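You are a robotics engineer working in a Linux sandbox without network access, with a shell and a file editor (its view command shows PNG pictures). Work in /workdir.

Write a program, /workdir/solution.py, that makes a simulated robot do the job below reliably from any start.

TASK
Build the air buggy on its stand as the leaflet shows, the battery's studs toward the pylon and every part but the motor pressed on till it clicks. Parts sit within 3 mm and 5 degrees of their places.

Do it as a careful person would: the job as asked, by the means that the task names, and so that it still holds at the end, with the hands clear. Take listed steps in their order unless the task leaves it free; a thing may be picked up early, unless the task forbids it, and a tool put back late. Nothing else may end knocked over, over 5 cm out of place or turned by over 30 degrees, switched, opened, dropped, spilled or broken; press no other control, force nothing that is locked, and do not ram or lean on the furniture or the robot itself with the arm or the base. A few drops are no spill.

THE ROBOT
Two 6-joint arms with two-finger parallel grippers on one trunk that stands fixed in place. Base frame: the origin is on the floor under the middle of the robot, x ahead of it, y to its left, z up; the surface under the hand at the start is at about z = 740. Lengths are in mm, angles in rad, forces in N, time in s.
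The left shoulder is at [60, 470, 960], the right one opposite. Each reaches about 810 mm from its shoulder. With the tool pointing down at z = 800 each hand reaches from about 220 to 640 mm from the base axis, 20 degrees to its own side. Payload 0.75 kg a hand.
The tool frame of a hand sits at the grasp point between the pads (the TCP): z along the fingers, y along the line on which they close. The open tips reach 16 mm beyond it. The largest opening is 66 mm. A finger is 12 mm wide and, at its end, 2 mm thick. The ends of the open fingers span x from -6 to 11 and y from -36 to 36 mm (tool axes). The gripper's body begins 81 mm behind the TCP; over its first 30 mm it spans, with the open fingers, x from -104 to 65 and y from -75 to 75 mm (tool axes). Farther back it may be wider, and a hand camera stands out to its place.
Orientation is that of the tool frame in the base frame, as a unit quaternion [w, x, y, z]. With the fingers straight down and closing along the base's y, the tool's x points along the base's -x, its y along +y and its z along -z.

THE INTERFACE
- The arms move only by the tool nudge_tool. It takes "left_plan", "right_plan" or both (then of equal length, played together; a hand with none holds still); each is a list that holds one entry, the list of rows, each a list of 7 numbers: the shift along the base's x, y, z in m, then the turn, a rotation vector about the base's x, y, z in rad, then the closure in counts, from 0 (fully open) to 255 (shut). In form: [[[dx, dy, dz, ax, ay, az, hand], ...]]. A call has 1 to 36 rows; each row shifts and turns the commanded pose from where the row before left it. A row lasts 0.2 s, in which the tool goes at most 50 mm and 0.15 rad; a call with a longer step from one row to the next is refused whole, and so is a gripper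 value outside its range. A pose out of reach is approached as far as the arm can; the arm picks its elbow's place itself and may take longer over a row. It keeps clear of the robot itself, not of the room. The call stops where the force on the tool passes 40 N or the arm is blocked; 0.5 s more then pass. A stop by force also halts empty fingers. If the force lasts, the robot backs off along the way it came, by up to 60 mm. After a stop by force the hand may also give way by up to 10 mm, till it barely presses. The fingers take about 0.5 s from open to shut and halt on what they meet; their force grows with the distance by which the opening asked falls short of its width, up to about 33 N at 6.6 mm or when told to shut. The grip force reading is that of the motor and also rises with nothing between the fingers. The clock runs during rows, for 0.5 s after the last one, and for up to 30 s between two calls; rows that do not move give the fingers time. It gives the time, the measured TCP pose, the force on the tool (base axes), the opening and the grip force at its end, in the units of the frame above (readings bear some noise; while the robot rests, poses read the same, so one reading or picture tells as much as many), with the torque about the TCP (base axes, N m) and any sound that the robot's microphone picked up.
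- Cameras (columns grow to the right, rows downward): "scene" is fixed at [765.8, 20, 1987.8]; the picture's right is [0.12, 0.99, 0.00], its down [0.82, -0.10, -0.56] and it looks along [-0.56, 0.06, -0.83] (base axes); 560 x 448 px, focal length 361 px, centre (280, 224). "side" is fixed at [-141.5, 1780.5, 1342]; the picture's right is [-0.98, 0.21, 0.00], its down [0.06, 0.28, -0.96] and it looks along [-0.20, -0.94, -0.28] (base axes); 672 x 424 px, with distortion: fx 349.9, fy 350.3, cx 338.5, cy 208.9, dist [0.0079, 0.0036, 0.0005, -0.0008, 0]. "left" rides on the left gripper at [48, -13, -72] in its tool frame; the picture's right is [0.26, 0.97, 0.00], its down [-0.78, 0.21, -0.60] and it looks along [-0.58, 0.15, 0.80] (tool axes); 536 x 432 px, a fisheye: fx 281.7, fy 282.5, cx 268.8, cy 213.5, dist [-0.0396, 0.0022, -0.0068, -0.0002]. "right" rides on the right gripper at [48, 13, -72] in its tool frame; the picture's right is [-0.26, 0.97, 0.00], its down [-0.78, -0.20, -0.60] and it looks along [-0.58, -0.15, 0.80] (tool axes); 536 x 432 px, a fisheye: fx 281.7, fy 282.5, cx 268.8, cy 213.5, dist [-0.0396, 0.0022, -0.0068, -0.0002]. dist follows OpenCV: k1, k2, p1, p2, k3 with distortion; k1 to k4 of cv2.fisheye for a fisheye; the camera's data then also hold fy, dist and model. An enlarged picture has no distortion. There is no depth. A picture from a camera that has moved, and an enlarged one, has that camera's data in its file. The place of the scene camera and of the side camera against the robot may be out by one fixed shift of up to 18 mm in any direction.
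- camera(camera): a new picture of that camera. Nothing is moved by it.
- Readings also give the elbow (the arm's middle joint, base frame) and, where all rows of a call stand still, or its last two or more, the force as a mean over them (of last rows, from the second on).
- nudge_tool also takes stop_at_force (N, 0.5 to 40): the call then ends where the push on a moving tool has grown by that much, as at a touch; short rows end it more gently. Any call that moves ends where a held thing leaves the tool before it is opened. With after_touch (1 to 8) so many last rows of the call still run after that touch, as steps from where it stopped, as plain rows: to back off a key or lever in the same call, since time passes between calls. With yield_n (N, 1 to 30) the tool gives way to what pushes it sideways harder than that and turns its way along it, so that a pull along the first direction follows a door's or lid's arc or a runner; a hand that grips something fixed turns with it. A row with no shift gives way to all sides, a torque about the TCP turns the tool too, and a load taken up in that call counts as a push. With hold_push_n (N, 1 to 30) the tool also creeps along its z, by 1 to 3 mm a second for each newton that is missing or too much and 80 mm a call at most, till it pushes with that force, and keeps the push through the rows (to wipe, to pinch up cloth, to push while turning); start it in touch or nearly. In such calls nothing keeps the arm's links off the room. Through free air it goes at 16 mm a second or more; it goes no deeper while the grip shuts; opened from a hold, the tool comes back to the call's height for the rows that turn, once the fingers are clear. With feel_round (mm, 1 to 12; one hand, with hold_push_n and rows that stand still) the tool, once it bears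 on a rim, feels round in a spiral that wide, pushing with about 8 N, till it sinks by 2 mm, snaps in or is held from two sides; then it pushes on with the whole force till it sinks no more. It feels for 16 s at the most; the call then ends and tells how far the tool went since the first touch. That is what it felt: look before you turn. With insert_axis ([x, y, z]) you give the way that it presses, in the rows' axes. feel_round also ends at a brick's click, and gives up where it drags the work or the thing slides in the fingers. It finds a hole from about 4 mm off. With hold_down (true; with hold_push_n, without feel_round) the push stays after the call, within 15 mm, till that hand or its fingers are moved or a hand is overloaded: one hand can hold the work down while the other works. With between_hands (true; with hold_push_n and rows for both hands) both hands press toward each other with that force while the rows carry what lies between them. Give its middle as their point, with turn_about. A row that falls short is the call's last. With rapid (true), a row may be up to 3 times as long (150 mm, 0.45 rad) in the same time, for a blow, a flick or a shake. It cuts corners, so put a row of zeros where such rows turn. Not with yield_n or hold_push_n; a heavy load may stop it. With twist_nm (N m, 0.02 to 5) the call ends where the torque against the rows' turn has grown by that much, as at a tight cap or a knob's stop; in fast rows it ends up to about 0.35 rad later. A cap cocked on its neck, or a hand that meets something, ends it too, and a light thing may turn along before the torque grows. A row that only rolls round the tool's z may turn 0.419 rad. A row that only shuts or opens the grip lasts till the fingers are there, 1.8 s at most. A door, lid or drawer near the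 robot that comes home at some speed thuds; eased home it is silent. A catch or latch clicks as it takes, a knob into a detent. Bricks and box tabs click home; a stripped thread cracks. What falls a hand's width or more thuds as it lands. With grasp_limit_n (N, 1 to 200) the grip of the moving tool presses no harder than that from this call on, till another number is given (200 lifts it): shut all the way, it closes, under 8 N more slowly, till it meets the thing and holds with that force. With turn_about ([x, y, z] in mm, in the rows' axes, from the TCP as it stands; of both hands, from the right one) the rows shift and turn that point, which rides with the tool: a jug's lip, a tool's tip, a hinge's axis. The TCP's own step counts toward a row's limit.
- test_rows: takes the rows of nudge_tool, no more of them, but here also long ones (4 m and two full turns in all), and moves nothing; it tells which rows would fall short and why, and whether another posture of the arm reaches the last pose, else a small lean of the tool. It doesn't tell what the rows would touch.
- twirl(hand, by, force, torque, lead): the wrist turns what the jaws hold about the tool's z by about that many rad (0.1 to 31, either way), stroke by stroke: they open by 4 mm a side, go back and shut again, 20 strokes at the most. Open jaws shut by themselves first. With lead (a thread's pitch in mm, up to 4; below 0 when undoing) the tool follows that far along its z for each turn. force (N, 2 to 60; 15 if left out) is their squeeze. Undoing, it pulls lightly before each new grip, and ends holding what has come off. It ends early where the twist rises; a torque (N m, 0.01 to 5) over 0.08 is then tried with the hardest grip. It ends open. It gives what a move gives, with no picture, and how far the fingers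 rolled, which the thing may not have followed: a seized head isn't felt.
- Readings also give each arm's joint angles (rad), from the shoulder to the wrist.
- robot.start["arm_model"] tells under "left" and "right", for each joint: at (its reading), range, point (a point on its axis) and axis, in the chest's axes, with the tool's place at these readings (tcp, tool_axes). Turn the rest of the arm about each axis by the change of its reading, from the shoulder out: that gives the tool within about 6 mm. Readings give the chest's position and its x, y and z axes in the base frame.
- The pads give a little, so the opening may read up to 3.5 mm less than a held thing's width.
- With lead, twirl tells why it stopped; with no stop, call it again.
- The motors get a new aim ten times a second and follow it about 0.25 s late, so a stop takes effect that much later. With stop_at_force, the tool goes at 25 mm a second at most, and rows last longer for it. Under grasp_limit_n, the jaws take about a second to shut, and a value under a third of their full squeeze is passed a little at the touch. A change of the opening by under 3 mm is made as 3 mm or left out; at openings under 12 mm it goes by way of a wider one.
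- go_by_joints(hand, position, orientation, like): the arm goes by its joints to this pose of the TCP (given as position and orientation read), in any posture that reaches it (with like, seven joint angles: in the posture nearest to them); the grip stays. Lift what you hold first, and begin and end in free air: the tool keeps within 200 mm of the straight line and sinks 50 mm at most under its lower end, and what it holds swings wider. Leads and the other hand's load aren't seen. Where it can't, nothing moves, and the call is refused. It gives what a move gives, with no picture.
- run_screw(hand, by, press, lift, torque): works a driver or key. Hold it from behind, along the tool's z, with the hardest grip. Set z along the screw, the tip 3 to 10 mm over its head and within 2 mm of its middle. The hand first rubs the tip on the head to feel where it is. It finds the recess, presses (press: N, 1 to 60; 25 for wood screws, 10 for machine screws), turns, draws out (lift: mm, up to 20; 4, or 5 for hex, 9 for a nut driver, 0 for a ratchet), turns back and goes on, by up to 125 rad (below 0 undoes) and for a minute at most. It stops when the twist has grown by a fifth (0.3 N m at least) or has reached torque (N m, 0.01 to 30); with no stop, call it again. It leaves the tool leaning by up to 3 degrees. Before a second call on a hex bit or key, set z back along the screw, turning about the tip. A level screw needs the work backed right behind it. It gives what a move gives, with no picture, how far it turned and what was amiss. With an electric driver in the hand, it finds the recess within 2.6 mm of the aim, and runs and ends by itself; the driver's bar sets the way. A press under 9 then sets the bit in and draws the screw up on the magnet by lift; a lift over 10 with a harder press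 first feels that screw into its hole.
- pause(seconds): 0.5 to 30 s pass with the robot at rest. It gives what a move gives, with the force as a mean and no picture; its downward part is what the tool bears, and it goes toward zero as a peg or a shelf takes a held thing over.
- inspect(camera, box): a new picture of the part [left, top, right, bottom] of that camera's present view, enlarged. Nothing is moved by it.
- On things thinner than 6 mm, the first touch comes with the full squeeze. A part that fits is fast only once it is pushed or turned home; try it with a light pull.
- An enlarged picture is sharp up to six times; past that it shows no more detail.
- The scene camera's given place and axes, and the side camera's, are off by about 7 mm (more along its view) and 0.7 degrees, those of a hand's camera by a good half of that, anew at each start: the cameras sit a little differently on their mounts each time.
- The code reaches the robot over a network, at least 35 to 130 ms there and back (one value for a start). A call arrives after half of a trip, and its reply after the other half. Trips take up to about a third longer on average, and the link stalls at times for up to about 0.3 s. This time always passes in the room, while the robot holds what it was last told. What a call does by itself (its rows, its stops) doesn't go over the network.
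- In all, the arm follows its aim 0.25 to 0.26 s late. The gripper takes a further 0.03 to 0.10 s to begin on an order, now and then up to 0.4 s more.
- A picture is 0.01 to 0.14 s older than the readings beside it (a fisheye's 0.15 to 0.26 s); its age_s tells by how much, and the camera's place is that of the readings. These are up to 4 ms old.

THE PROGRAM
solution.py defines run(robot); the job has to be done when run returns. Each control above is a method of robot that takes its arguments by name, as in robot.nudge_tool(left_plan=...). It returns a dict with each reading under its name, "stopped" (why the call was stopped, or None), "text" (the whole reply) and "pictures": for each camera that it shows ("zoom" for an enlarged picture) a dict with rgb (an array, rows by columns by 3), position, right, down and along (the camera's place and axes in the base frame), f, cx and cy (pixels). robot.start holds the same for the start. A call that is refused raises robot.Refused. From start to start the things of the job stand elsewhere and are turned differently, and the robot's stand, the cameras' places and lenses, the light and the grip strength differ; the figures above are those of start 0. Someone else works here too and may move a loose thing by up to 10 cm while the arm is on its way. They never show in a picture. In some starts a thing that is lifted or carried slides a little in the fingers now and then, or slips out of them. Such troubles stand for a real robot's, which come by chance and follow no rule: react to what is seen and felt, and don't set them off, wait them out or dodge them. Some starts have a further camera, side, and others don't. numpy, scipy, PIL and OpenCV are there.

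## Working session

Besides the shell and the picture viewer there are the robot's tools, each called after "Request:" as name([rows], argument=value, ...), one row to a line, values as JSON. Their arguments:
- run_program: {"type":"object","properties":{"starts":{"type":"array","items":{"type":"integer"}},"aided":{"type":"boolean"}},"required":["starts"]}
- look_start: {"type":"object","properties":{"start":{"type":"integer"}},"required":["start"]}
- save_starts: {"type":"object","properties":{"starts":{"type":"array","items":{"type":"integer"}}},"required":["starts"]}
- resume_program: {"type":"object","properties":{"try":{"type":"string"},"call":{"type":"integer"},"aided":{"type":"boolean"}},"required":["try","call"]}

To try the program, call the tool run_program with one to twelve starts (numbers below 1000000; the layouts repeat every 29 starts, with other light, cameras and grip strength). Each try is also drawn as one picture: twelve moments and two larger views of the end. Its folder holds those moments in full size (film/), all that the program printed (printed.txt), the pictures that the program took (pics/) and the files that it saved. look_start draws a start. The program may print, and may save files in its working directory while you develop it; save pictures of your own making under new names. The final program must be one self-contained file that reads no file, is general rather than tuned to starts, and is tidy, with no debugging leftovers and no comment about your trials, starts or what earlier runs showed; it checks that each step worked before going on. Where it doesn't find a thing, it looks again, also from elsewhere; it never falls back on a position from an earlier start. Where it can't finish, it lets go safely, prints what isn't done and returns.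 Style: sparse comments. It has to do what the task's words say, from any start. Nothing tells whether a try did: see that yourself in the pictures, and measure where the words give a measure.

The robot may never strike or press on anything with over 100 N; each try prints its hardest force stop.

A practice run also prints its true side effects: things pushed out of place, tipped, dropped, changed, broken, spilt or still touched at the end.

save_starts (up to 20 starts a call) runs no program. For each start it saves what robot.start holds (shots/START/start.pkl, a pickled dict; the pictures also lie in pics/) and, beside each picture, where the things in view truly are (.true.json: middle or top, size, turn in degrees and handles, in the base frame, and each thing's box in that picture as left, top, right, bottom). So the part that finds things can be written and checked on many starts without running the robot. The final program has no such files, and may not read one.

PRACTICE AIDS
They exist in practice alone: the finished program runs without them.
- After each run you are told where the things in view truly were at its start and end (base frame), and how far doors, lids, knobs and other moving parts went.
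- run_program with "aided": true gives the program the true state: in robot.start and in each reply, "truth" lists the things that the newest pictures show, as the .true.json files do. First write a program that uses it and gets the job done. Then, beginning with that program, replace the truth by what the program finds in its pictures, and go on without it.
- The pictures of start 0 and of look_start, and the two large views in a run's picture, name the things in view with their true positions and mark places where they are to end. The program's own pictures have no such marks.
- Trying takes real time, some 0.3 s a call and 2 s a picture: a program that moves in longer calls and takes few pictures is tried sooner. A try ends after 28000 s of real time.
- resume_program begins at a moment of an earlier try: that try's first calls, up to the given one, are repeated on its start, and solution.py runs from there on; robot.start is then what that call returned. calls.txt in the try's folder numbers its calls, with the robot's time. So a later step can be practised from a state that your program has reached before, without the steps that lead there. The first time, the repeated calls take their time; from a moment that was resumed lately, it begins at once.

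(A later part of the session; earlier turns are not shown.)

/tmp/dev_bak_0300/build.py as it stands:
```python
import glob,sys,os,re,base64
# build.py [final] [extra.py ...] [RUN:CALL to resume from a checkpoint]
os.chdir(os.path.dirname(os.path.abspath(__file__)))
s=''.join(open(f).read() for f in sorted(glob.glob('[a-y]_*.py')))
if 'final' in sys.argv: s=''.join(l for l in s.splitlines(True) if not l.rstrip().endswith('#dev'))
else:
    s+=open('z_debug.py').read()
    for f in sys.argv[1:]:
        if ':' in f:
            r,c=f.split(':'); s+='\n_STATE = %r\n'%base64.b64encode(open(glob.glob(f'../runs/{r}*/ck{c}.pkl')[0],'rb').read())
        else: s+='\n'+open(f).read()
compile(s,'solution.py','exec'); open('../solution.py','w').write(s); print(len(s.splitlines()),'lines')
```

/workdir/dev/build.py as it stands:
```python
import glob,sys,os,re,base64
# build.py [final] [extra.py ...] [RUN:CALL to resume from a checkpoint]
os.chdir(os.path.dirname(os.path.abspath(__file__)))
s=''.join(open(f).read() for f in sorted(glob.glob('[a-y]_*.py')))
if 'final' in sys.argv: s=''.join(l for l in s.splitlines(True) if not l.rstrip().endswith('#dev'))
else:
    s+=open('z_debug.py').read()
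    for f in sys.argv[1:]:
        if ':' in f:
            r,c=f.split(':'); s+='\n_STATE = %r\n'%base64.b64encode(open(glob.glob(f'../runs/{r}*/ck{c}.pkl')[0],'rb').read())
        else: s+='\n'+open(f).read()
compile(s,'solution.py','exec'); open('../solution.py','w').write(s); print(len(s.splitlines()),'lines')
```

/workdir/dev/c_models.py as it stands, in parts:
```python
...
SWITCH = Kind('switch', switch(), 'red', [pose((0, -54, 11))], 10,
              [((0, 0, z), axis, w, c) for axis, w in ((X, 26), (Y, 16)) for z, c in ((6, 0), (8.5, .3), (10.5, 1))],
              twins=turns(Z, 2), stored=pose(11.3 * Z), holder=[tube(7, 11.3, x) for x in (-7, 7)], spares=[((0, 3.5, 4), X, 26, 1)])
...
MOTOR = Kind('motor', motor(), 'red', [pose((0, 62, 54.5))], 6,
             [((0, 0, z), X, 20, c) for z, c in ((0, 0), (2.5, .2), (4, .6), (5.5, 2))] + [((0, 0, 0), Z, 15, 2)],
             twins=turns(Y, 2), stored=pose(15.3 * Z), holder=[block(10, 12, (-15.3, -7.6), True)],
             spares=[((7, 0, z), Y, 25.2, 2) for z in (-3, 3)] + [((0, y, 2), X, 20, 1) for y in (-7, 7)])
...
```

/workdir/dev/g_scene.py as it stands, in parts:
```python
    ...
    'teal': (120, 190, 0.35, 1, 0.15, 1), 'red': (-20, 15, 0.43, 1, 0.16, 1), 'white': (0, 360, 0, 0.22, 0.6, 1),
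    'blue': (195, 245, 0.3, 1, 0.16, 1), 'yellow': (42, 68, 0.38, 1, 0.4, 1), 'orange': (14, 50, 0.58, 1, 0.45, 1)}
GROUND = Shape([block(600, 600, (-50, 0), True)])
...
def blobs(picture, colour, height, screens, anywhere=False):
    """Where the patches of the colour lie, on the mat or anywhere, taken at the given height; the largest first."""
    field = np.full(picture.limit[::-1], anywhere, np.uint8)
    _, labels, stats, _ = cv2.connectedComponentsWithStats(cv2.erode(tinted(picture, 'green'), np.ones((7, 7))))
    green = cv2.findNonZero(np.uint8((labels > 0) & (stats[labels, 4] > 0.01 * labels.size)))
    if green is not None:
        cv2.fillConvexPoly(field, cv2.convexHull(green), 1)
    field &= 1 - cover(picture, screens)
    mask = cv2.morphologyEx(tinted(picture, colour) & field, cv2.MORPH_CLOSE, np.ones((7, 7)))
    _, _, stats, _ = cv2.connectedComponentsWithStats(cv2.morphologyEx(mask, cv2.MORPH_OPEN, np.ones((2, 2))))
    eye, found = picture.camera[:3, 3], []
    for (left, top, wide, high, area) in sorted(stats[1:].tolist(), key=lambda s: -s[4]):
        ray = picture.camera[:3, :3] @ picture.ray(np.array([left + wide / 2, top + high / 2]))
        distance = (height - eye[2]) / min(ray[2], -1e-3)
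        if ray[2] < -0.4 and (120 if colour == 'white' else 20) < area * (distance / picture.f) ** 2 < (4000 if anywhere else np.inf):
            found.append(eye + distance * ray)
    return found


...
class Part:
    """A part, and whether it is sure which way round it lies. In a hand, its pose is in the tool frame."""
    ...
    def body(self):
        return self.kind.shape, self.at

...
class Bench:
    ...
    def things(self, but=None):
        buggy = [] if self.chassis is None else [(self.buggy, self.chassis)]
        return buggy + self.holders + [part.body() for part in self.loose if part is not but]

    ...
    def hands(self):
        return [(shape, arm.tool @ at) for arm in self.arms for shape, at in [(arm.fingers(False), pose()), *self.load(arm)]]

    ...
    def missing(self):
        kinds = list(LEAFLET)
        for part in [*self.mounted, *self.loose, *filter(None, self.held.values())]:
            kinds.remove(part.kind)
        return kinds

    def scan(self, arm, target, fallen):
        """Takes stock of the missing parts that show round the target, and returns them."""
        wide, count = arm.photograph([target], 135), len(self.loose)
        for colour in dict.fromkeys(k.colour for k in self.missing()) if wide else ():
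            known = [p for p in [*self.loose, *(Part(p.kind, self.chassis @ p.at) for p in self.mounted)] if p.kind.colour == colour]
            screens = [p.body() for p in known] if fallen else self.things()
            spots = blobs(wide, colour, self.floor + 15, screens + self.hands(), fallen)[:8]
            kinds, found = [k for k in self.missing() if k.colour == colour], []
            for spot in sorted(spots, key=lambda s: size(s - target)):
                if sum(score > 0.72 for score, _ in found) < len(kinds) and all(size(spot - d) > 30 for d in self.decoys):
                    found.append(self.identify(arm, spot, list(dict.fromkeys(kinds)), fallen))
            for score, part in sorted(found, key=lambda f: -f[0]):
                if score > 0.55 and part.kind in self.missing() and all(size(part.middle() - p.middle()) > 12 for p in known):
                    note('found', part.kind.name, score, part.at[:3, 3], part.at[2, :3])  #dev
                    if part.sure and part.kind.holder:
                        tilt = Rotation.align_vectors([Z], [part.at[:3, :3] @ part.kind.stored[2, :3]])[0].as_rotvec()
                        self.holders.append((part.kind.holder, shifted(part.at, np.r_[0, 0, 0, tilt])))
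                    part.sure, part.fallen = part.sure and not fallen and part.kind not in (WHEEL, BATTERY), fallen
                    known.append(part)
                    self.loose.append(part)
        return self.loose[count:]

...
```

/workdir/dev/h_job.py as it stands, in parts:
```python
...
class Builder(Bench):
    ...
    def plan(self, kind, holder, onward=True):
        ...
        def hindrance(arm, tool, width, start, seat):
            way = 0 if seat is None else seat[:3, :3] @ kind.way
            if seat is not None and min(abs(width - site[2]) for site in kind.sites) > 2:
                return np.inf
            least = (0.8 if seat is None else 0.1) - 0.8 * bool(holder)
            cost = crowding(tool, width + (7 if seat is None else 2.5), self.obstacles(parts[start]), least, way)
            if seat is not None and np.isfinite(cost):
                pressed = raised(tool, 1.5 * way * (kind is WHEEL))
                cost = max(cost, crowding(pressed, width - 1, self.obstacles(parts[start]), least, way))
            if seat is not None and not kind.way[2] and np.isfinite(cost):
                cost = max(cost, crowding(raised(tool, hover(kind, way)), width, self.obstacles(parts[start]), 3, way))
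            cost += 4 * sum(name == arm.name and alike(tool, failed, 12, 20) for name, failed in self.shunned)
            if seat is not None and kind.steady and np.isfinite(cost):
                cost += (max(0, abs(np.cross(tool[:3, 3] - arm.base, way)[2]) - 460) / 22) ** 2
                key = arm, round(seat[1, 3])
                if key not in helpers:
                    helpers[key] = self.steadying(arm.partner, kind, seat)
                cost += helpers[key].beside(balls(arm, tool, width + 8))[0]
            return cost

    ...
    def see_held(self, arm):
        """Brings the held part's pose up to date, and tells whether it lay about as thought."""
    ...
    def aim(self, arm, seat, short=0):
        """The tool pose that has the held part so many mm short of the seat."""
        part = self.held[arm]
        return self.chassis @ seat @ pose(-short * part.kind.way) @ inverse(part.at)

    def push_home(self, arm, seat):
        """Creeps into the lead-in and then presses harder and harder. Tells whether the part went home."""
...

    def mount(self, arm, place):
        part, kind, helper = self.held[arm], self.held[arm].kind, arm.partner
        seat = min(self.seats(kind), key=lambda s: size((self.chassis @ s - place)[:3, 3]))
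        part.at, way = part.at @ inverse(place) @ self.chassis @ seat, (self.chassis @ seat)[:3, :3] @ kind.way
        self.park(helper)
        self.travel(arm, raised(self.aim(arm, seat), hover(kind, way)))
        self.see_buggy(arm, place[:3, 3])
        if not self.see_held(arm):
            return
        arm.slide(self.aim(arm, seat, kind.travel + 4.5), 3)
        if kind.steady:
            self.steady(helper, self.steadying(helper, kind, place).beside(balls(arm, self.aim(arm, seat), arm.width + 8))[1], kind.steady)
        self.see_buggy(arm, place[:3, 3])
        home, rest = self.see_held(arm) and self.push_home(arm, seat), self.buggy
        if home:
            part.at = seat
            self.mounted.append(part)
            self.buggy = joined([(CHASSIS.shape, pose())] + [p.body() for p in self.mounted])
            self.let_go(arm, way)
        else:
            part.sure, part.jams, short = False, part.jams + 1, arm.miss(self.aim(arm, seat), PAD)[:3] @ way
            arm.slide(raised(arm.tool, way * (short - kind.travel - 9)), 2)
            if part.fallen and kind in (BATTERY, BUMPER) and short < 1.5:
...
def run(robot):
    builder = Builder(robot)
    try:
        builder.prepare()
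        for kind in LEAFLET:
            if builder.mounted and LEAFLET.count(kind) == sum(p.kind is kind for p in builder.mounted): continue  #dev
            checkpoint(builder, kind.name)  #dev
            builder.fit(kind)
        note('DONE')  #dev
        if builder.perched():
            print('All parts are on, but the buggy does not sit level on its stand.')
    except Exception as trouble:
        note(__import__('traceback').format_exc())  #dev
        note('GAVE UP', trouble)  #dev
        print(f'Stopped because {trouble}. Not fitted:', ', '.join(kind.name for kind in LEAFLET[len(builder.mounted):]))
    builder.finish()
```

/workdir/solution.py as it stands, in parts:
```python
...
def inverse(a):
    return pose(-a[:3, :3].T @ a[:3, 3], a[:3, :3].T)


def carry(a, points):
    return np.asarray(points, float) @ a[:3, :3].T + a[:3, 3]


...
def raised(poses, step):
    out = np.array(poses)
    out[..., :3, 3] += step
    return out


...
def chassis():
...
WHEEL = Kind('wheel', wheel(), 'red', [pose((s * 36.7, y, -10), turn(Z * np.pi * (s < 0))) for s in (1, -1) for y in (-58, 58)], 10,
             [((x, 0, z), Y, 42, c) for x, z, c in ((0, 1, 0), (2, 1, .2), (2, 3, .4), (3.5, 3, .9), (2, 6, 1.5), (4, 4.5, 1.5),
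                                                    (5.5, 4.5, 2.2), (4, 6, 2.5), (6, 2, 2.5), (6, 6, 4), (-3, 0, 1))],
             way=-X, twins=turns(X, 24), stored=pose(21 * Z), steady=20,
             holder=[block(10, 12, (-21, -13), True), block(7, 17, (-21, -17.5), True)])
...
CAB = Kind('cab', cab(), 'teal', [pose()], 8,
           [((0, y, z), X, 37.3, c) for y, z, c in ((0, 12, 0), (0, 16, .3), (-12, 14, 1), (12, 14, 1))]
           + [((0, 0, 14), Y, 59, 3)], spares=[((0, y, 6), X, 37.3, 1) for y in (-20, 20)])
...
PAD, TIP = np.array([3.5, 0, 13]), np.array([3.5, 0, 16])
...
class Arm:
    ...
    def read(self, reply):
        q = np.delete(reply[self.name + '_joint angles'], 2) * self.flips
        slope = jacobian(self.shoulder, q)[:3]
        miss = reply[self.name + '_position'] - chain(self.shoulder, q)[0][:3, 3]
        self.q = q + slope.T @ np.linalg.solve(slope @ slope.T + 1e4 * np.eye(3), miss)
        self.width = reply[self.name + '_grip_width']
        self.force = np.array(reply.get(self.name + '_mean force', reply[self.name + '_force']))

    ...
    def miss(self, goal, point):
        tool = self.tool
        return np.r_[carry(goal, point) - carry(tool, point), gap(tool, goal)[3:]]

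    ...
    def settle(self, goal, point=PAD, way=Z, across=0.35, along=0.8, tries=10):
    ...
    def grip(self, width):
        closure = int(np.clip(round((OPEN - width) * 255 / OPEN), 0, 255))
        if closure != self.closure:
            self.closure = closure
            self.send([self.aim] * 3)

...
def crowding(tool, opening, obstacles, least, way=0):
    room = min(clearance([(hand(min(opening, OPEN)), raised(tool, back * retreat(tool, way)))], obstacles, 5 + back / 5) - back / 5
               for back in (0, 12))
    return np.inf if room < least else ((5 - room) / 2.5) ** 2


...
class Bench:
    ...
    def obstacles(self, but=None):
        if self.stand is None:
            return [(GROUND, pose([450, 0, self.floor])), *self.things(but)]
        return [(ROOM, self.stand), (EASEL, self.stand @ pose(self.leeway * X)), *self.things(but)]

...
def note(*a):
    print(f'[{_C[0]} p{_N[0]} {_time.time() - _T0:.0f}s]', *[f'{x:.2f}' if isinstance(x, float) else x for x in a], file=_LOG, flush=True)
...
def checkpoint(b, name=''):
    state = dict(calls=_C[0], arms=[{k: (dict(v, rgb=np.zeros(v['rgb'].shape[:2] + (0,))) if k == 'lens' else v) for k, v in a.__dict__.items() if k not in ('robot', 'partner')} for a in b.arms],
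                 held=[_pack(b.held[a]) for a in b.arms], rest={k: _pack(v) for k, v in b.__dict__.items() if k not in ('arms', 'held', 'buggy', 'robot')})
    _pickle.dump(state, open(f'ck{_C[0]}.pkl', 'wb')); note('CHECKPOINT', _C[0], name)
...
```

View /workdir/pics/a.png

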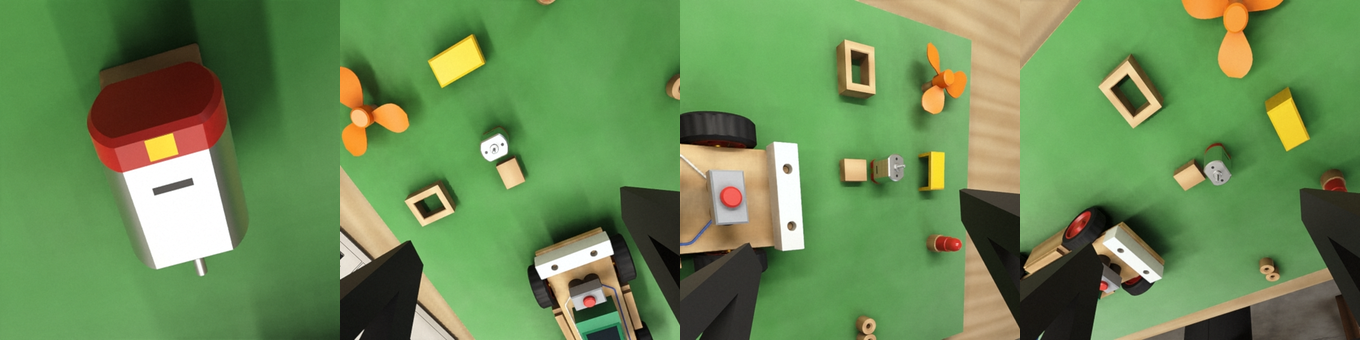

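```bash
cd /workdir; cat dev/x_l.txt dev/x_late.txt; ./ed <<'E'
sub('g_scene.py',
("""    'blue': (195, 245, 0.3, 1, 0.16, 1), 'yellow': (42, 68, 0.38, 1, 0.4, 1), 'orange': (14, 50, 0.58, 1, 0.45, 1)}""",
"""    'blue': (195, 245, 0.3, 1, 0.16, 1), 'yellow': (42, 68, 0.38, 1, 0.4, 1), 'orange': (14, 50, 0.58, 1, 0.45, 1),
    'grey': (0, 360, 0, 0.25, 0.3, 1)}"""),
("""(120 if colour == 'white' else 20)""","""(120 if colour in ('white', 'grey') else 20)"""),
("""        for colour in dict.fromkeys(k.colour for k in self.missing()) if wide else ():
            known = [p for p in [*self.loose, *(Part(p.kind, self.chassis @ p.at) for p in self.mounted)] if p.kind.colour == colour]
            screens = [p.body() for p in known] if fallen else self.things()
            spots = blobs(wide, colour, self.floor + 15, screens + self.hands(), fallen)[:8]
            kinds, found = [k for k in self.missing() if k.colour == colour], []
""","""        # A motor or a switch that has fallen on its red end shows only grey.
        shades = {k: [k.colour] + ['grey'] * (fallen and k in (MOTOR, SWITCH)) for k in self.missing()}
        for colour in dict.fromkeys(sum(shades.values(), [])) if wide else ():
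            parts = [*self.loose, *(Part(p.kind, self.chassis @ p.at) for p in self.mounted)]
            known = [p for p in parts if colour in (p.kind.colour, 'grey')]
            screens = [p.body() for p in known] if fallen and colour != 'grey' else self.things()
            spots = blobs(wide, colour, self.floor + 15, screens + self.hands(), fallen)[:8]
            kinds, found = [k for k in self.missing() if colour in shades[k]], []
"""))
E
cat /tmp/r1.txt /tmp/r2.txt
```

```text
_AIM=np.array([0.751662690735284, 0.9999309724824297, 0.8158735760513132, 0.8392222234029837, 0.8354134490921111, -1.2170061527761369]); _SAG=np.array([-0.00044030504327727374, -0.021627512774149288, -0.006524879633549863, 0.007001101138625449, -0.0014893602782600753, -0.004746944333769757])
_restore = restore
def restore(robot, cls):
    b = _restore(robot, cls)
    for a in b.arms:
        a.read(robot.start); a.aim, a.lost, a.closure = a.q, True, int(np.clip((66 - a.width) * 255 / 66, 0, 255)); a.jump(a.tool)
    kind = LEAFLET[len(b.mounted)]
    b.loose = [p for p in b.loose if p.kind is not kind]; b.lost_at = _LOST
    return b
_dis, _nd = _Builder.drag, [0]
def _drag(self, part):
    _nd[0] += 1
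    if _nd[0] > 7: raise KeyError('too many')
    _dis(self, part)
_Builder.drag = _drag
2068 lines
```

```bash
cd /workdir/dev; echo "_LOST=np.array([500.,-280,790])" > x_l.txt; python build.py 054_start133:783 x_l.txt x_late.txt; sleep 420; cat /tmp/r1.txt /tmp/r2.txt
```

```text
2087 lines
(50, -50) wh l45 x2 c1 r5.6/4.3 | wh l18 x2 c3 r4.8/2.9 | wh r15 x4 c6 r3.8/2.4 | wh lr18 x2 c10 r4.7/2.8 | ba r20 x-0 c3 r2.4/0.5 | ca l30 x0 c2 r2.9/1.7 | sw r10 x0 c1 r4.4/2.5 | bu r0 x-0 c1 r6.0/4.0 | py r40 x-0 c1 r9.0/9.0 | mo r40 x-0 c5 r1.6/-0.2 | cl r40 x-0 c2 r2.3/1.7 | pr rl70 x-0 c9 r3.9/3.9 | be r20 x0 c1 r4.7/3.0
(0, 0) wh l32 x2 c1 r4.7/2.8 | wh l46 x4 c4 r5.9/5.9 | wh l52 x2 c7 r4.5/3.1 | wh lr31 x2 c8 r3.9/2.7 | ba r20 x-0 c3 r2.3/0.5 | ca l10 x0 c1 r3.8/2.2 | sw r10 x0 c1 r4.4/2.5 | bu r0 x-0 c1 r6.0/4.0 | py r40 x-0 c1 r9.0/9.0 | mo r40 x-0 c5 r1.6/-0.2 | cl r40 x-0 c2 r2.3/1.7 | pr rl70 x-0 c9 r3.9/3.9 | be r30 x-0 c1 r4.3/2.6
(0, 50) wh l18 x2 c1 r4.8/2.9 | wh l33 x2 c2 r4.5/3.0 | wh l45 x2 c2 r5.6/4.3 | wh l20 x4 c8 r1.8/0.8 | ba l30 x-0 c3 r1.9/0.0 | ca l0 x0 c0 r4.6/3.0 | sw l20 x0 c1 r3.3/2.0 | bu r20 x-0 c1 r6.3/4.5 | py r50 x-0 c2 r9.0/9.0 | mo r50 x-0 c7 r1.2/-0.4 | cl r50 x-0 c4 r1.9/1.6 | pr rl70 x-0 c9 r3.9/3.9 | be r30 x-0 c2 r4.3/2.6
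(50, 0) wh l46 x2 c1 r5.4/4.9 | wh l30 x2 c3 r1.4/1.4 | wh l40 x4 c7 r3.4/3.1 | wh lr30 x5 c10 r3.6/1.7 | ba r30 x-0 c3 r3.5/1.5 | ca l20 x0 c1 r3.5/1.8 | sw r20 x0 c1 r3.5/1.8 | bu r10 x-0 c1 r4.7/3.2 | py r50 x-0 c2 r9.0/9.0 | mo r50 x-0 c6 r1.2/-0.4 | cl r50 x-0 c4 r1.9/1.6 | pr rl70 x-0 c9 r3.9/3.9 | be r30 x-0 c2 r4.1/2.6
(100, -150) wh r15 x5 c4 r4.7/3.3 | wh r10 x2 c6 r2.2/1.2 | wh r20 x2 c8 r3.4/3.1 | wh lr30 x4 c13 r1.4/-0.1 | ba r10 x-0 c2 r3.1/1.1 | ca lr10 x0 c11 r3.8/2.2 | sw r0 x0 c0 r5.5/3.5 | bu r0 x-0 c2 r6.0/4.0 | py r30 x-0 c1 r9.0/9.0 | mo r30 x-0 c4 r1.6/0.1 | cl r30 x-0 c2 r2.3/1.6 | pr rl70 x-0 c9 r3.9/3.9 | be r10 x-0 c1 r3.8/2.0
(0, -150) wh r18 x2 c2 r4.7/2.8 | wh r18 x2 c4 r4.8/2.9 | wh r0 x2 c6 r2.9/1.3 | wh r10 x2 c8 r2.2/1.2 | ba r0 x-0 c1 r4.0/2.0 | ca l50 x0 c3 r2.3/1.8 | sw r10 x0 c0 r4.4/2.5 | bu r20 x-0 c1 r6.3/4.5 | py r10 x-0 c0 r9.0/9.0 | mo r0 x-0 c2 r2.5/0.5 | cl r10 x-0 c0 r3.8/1.9 | pr rl70 x-0 c9 r3.9/3.9 | be r10 x-0 c1 r3.9/2.0
(50, -150) wh r18 x2 c2 r4.7/2.8 | wh r46 x4 c5 r6.3/4.4 | wh r20 x2 c6 r1.2/0.3 | wh l45 x3 c11 r5.6/5.3 | ba r0 x-0 c1 r4.0/2.0 | ca lr0 x-0 c7 r4.6/3.0 | sw r10 x0 c0 r4.4/2.5 | bu r10 x-0 c2 r4.7/3.2 | py r20 x-0 c0 r9.0/9.0 | mo r10 x-0 c3 r1.6/-0.1 | cl r20 x-0 c1 r3.2/1.7 | pr rl70 x-0 c9 r3.9/3.9 | be r0 x-0 c1 r5.0/3.0
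(0, -100) wh r18 x2 c1 r4.7/2.8 | wh l46 x2 c1 r5.4/4.9 | wh l18 x2 c2 r4.8/2.9 | wh r0 x2 c9 r2.9/1.3 | ba r0 x-0 c1 r4.0/2.0 | ca l30 x0 c2 r2.9/1.7 | sw r10 x0 c0 r4.4/2.5 | bu r10 x-0 c1 r4.7/3.2 | py r20 x-0 c0 r9.0/9.0 | mo r10 x-0 c3 r1.6/-0.1 | cl r20 x-0 c1 r3.2/1.7 | pr rl70 x-0 c9 r3.9/3.9 | be r10 x-0 c1 r3.8/2.0
(0, -50) wh l32 x2 c1 r4.7/2.8 | wh l18 x2 c2 r4.8/2.9 | wh r10 x2 c6 r2.2/1.2 | wh lr18 x2 c10 r4.7/2.8 | ba r10 x-0 c2 r3.1/1.1 | ca l20 x0 c1 r3.5/1.8 | sw r0 x0 c0 r5.5/3.5 | bu r10 x0 c1 r4.7/3.2 | py r30 x-0 c0 r9.0/9.0 | mo r20 x-0 c4 r2.5/0.5 | cl r30 x-0 c2 r2.3/1.6 | pr rl70 x-0 c9 r3.9/3.9 | be r10 x-0 c1 r3.8/2.0
```

Request:
resume_program(try="054_start133", call=804)

```text
start 133: the program ran to its end; ended at 1896 s after 285 calls; force stops 0; side effects: none; picture: runs/056_start133/film.png
truly, at the start (base frame, mm): buggy motor middle [500.0, -280.0, 780.0], turned 0.0 degrees; buggy wheel middle [385.0, 127.0, 786.0], turned -90.0 degrees; buggy wheel middle [385.0, 51.0, 786.0], turned -90.0 degrees; buggy wheel middle [447.0, 127.0, 786.0], turned -90.0 degrees; buggy wheel middle [447.0, 51.0, 786.0], turned -90.0 degrees; motor pylon middle [570.0, -290.0, 791.0], turned -90.0 degrees; motor clamp middle [500.0, -365.0, 773.0], turned -90.0 degrees; buggy propeller middle [570.0, -370.0, 785.0], turned -90.0 degrees; purple block battery middle [425.0, -295.0, 774.0], turned -90.0 degrees; buggy cab middle [550.0, 90.0, 788.0], turned -90.0 degrees; roof beacon middle [435.0, -375.0, 783.0], turned -90.0 degrees; buggy switch middle [365.0, -290.0, 780.0], turned -90.0 degrees; buggy bumper middle [370.0, -365.0, 772.0], turned 0.0 degrees; buggy chassis middle [480.0, -132.0, 795.0], turned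 -90.0 degrees; air buggy board middle [475.0, -125.0, 768.0], turned -90.0 degrees; front right axle middle [448.0, -183.0, 787.0], turned to 0.0 degrees (shut 0.0, open 360.0)
truly, at the end (base frame, mm): buggy motor middle [480.0, -60.0, 852.0], turned -1.0 degrees; buggy wheel middle [443.0, -184.0, 787.0], turned -91.0 degrees; buggy wheel middle [516.0, -184.0, 787.0], turned -91.0 degrees; buggy wheel middle [444.0, -68.0, 787.0], turned -91.0 degrees; buggy wheel middle [517.0, -68.0, 787.0], turned -91.0 degrees; motor pylon middle [481.0, -64.0, 824.0], turned -91.0 degrees; motor clamp middle [481.0, -64.0, 855.0], turned 90.0 degrees; buggy propeller middle [478.0, -42.0, 848.0], turned 179.0 degrees; purple block battery middle [480.0, -126.0, 806.0], turned -91.0 degrees; buggy cab middle [480.0, -126.0, 821.0], turned -91.0 degrees; roof beacon middle [480.0, -115.0, 851.0], turned 73.0 degrees; buggy switch middle [480.0, -180.0, 812.0], turned -90.0 degrees; buggy bumper middle [479.0, -215.0, 804.0], turned -90.0 degrees; front right axle middle [447.0, -184.0, 787.0], turned to -3.4 degrees (shut 0.0, open 360.0); buggy chassis middle [480.0, -133.0, 795.0], turned -91.0 degrees
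truly, parts that move: front right axle turns from 0 (shut) to 360 (open) degrees: 0 at the start, -5.9 to 0.3 on the way, -3.4 at the end; front left axle turns from 0 (shut) to 360 (open) degrees: 2.5 at the start, 2.4 to 2.5 on the way, 2.4 at the end; rear right axle turns from 0 (shut) to 360 (open) degrees: 1.9 at the start, 1.9 to 2 on the way, 1.9 at the end; rear left axle turns from 0 (shut) to 360 (open) degrees: 18.9 at the start, 18.8 to 18.9 on the way, 18.9 at the end
```

```bash
cd /workdir; ./ed 054_start136:374 <<'E'
sub('h_job.py',
("""    def mount(self, arm, place):
""","""    def regrip(self, arm, seat):
        \"\"\"Takes a wheel that is almost home by its outer edge, in case a finger bore on the chassis. Tells whether it did.\"\"\"
        part, width = self.held[arm], arm.width
        at, way = arm.tool @ part.at, (self.chassis @ seat)[:3, :3] @ part.kind.way
        if part.kind is not WHEEL or arm.miss(self.aim(arm, seat), PAD)[:3] @ way > 3.5:
            return False
        goal = raised(arm.tool, -way * np.clip(5.5 - carry(inverse(part.at), PAD)[0], 0, 3.5))
        arm.grip(width + 7)
        arm.settle(goal, PAD, way, across=0.7, along=0.7, tries=6)
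        arm.grip(0)
        part.at = inverse(arm.tool) @ at
        note('regrip', arm.width, carry(inverse(part.at), PAD))  #dev
        return abs(arm.width - width) < 2

    def mount(self, arm, place):
"""),
("""        home, rest = self.see_held(arm) and self.push_home(arm, seat), self.buggy
""","""        rest = self.buggy
        home = self.see_held(arm) and (self.push_home(arm, seat) or self.regrip(arm, seat) and self.push_home(arm, seat))
"""))
E
python - <<'E'
s=open('/workdir/solution.py').read()
a="cost = max(cost, crowding(pressed, width - 1, self.obstacles(parts[start]), least, way))"
assert a in s
s=s.replace(a,"pass").replace("            checkpoint(builder, kind.name)  #dev\n","            if kind is CAB: break\n")
open('/workdir/solution.py','w').write(s)
E
```

```text
2085 lines
```

Request:
resume_program(try="054_start136", call=374)

```text
start 136: the program ran to its end; ended at 1079 s after 171 calls; force stops 0; side effects: none; picture: runs/057_start136/film.png
truly, at the start (base frame, mm): buggy motor middle [500.0, -180.0, 780.0], turned 0.0 degrees; buggy wheel middle [385.0, 227.0, 786.0], turned -90.0 degrees; buggy wheel middle [385.0, 151.0, 786.0], turned -90.0 degrees; buggy wheel middle [447.0, 227.0, 786.0], turned -90.0 degrees; buggy wheel middle [447.0, 151.0, 786.0], turned -90.0 degrees; motor pylon middle [570.0, -190.0, 791.0], turned -90.0 degrees; motor clamp middle [500.0, -265.0, 773.0], turned -90.0 degrees; buggy propeller middle [570.0, -270.0, 785.0], turned -90.0 degrees; purple block battery middle [425.0, -195.0, 774.0], turned -90.0 degrees; buggy cab middle [550.0, 190.0, 788.0], turned -90.0 degrees; roof beacon middle [435.0, -275.0, 783.0], turned -90.0 degrees; buggy switch middle [365.0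, -190.0, 780.0], turned -90.0 degrees; buggy bumper middle [370.0, -265.0, 772.0], turned 0.0 degrees; buggy chassis middle [480.0, -32.0, 795.0], turned -90.0 degrees; front right axle middle [448.0, -83.0, 787.0], turned to 0.0 degrees (shut 0.0, open 360.0); air buggy board middle [475.0, -25.0, 768.0], turned -90.0 degrees
truly, at the end (base frame, mm): buggy motor middle [504.0, -183.0, 780.0], turned 0.0 degrees; buggy wheel middle [448.0, -86.0, 787.0], turned -89.0 degrees; buggy wheel middle [521.0, -85.0, 787.0], turned -89.0 degrees; buggy wheel middle [447.0, 30.0, 787.0], turned -89.0 degrees; buggy wheel middle [520.0, 31.0, 787.0], turned -89.0 degrees; motor pylon middle [574.0, -192.0, 791.0], turned -90.0 degrees; motor clamp middle [504.0, -267.0, 773.0], turned -90.0 degrees; buggy propeller middle [575.0, -272.0, 785.0], turned -90.0 degrees; purple block battery middle [484.0, -27.0, 806.0], turned -89.0 degrees; buggy cab middle [552.0, 188.0, 788.0], turned -90.0 degrees; roof beacon middle [440.0, -278.0, 783.0], turned -90.0 degrees; buggy switch middle [369.0, -193.0, 780.0], turned -90.0 degrees; buggy bumper middle [374.0, -268.0, 772.0], turned 0.0 degrees; front right axle middle [452.0, -86.0, 787.0], turned to -3.8 degrees (shut 0.0, open 360.0)
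truly, parts that move: front right axle turns from 0 (shut) to 360 (open) degrees: 0 at the start, -5.2 to 0 on the way, -3.8 at the end; front left axle turns from 0 (shut) to 360 (open) degrees: 10.6 at the start, 10.6 to 10.6 on the way, 10.6 at the end
```

```bash
cd /workdir; ./lg2 057_start136 420 500 'chain|hub|try|plan' | cut -c1-130 | grep -v " in " | head -34
```

```text
[421 p9 349s] part wheel 0.72 [-0.01 -0.02 -0.01 -0. -0. 0.03]
[433 p9 360s] steady left 30.00 [-1.23 1.21 -0.11 0.12 0.45 0.77] [-1.3 2.6 24.6]
[435 p10 362s] buggy 0.71 [0.33 0.16 -0.44 -0. -0.02 -0.74]
[437 p12 364s] part wheel 0.68 [0. -0.03 -0. -0. -0.02 -0.02]
[444 p12 371s] bear 4 1.69 [0.03 2.31 -0.17] [0.06 0.18 -0.13] [-4.8 0.4 0.2]
[445 p12 372s] bear 7 -1.47 [0.03 2.1 -0.24] [0.17 0.45 -0.68] [-10.4 0.7 2.9]
[446 p12 373s] bear 10 -1.83 [0.03 2.08 -0.11] [0.43 -0.6 -1.] [-17.3 -0.3 3.3]
[447 p12 374s] bear 13 -1.66 [0.03 2.13 0.08] [0.51 -0.99 -1.06] [-18.8 0.3 2.4]
[448 p12 376s] bear 16 -1.90 [0.03 2.08 -0.06] [0.33 -1.19 -1.15] [-19.3 3.6 1.3]
[449 p12 377s] bear 18 -2.56 [0.03 2.05 0.08] [0.32 -1.43 -1.02] [-19. 1.3 2.3]
[450 p12 379s] bear 20 -2.68 [0.03 2.13 0.13] [0.31 -1.49 -0.97] [-20.2 0.9 2.]
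[451 p12 382s] bear 22 -2.86 [0.03 2.1 0.15] [0.35 -1.64 -0.79] [-22.4 1.3 3.]
[452 p12 383s] bear 25 -3.12 [0.03 2.1 0.21] [0.4 -1.87 -0.58] [-25.8 -3.7 4.]
[456 p12 388s] seated 0 -1.41 [0.02 1.74 0.09] [0.25 -1.22 -0.58] [1.2 0.2 1.7]
[462 p12 391s] regrip 40.90 [4.58 0.68 0.46]
[463 p12 392s] bear 4 -1.89 [0.02 1.98 -0.35] [0.13 -0.73 -1.07] [-5.2 1.2 -0.2]
[464 p12 393s] bear 7 -2.39 [0.02 1.79 -0.15] [0.09 -0.39 -1.44] [-9.6 1.5 1.2]
[465 p12 394s] bear 10 -2.57 [0.02 1.72 -0.09] [0.06 -0.43 -1.92] [-13.6 1.2 1.4]
[466 p12 395s] bear 13 -2.84 [0.02 1.8 -0.35] [-0.01 -0.21 -2.39] [-11.9 6.2 0.]
[467 p12 397s] bear 16 -3.19 [0.02 1.87 -0.41] [0.07 -0.15 -2.47] [-15.5 6. 0.4]
[468 p12 398s] TEXT heard: snap | stops so far: 1
[468 p12 398s] bear 18 -7.05 [0.06 4.49 -0.92] [0. -0.16 -1.9] [-14.4 6.2 -0.4]
[469 p12 400s] seated 1 -6.89 [0.05 4.06 0.28] [0.12 -0.37 -1.17] [-0.4 -2.9 0.9]
[470 p12 402s] open 56.80 [48, 52, 57]
[477 p13 406s] buggy 0.79 [3.29 -2.8 -0.35 0.04 0.03 1.52]
[479 p14 407s] part wheel 0.73 [0.34 -0.38 0.46 -0.13 -0.26 -0.3]
[486 p38 413s] examine battery [0.79 0.75] [430.67 -198.44 765.15] [-0.01 -0. 1.]
[490 p40 416s] examine battery [1.27 1.2] [431.06 -198.78 764.88] [0. 0. 1.]
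[495 p42 419s] examine battery [1.79 1.64] [430.45 -198.54 765.16] [-0. 0. 1.]
[495 p42 420s] do rP20
[500 p43 423s] part battery 0.88 [-0.13 -0.19 -0.24 0.17 0.63 -0.11]
```

```bash
cd /workdir; ls dev; ls runs | tail -20
```

```text
a_geom.py
b_vision.py
build.py
c_models.py
d_kin.py
dims.py
dry.py
e_arm.py
f_plan.py
g_scene.py
good_041.txt
good_053.txt
h_job.py
lib.py
look.py
offline.py
old
plot.py
rel.py
rest_test.py
room.py
sub.py
tr.py
why.py
x_drop.txt
x_jam.txt
x_keys.txt
x_l.txt
x_late.txt
x_peek.txt
x_prop.txt
x_ramp.txt
x_see.txt
x_stop.txt
x_up.txt
z_debug.py
053_start95
053_start96
053_start97
053_start98
053_start99
054_start118
054_start119
054_start120
054_start124
054_start130
054_start131
054_start133
054_start134
054_start136
054_start140
054_start141
054_start153
055_start136
056_start133
057_start136
```

```bash
cd /workdir/dev && cat build.py && python build.py && wc ../solution.py
```

```text
import glob,sys,os,re,base64
# build.py [final] [extra.py ...] [RUN:CALL to resume from a checkpoint]
os.chdir(os.path.dirname(os.path.abspath(__file__)))
s=''.join(open(f).read() for f in sorted(glob.glob('[a-y]_*.py')))
if 'final' in sys.argv: s=''.join(l for l in s.splitlines(True) if not l.rstrip().endswith('#dev'))
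else:
    s+=open('z_debug.py').read()
    for f in sys.argv[1:]:
        if ':' in f:
            r,c=f.split(':'); s+='\n_STATE = %r\n'%base64.b64encode(open(glob.glob(f'../runs/{r}*/ck{c}.pkl')[0],'rb').read())
        else: s+='\n'+open(f).read()
compile(s,'solution.py','exec'); open('../solution.py','w').write(s); print(len(s.splitlines()),'lines')
2083 lines
  2083  14166 111220 ../solution.py
```

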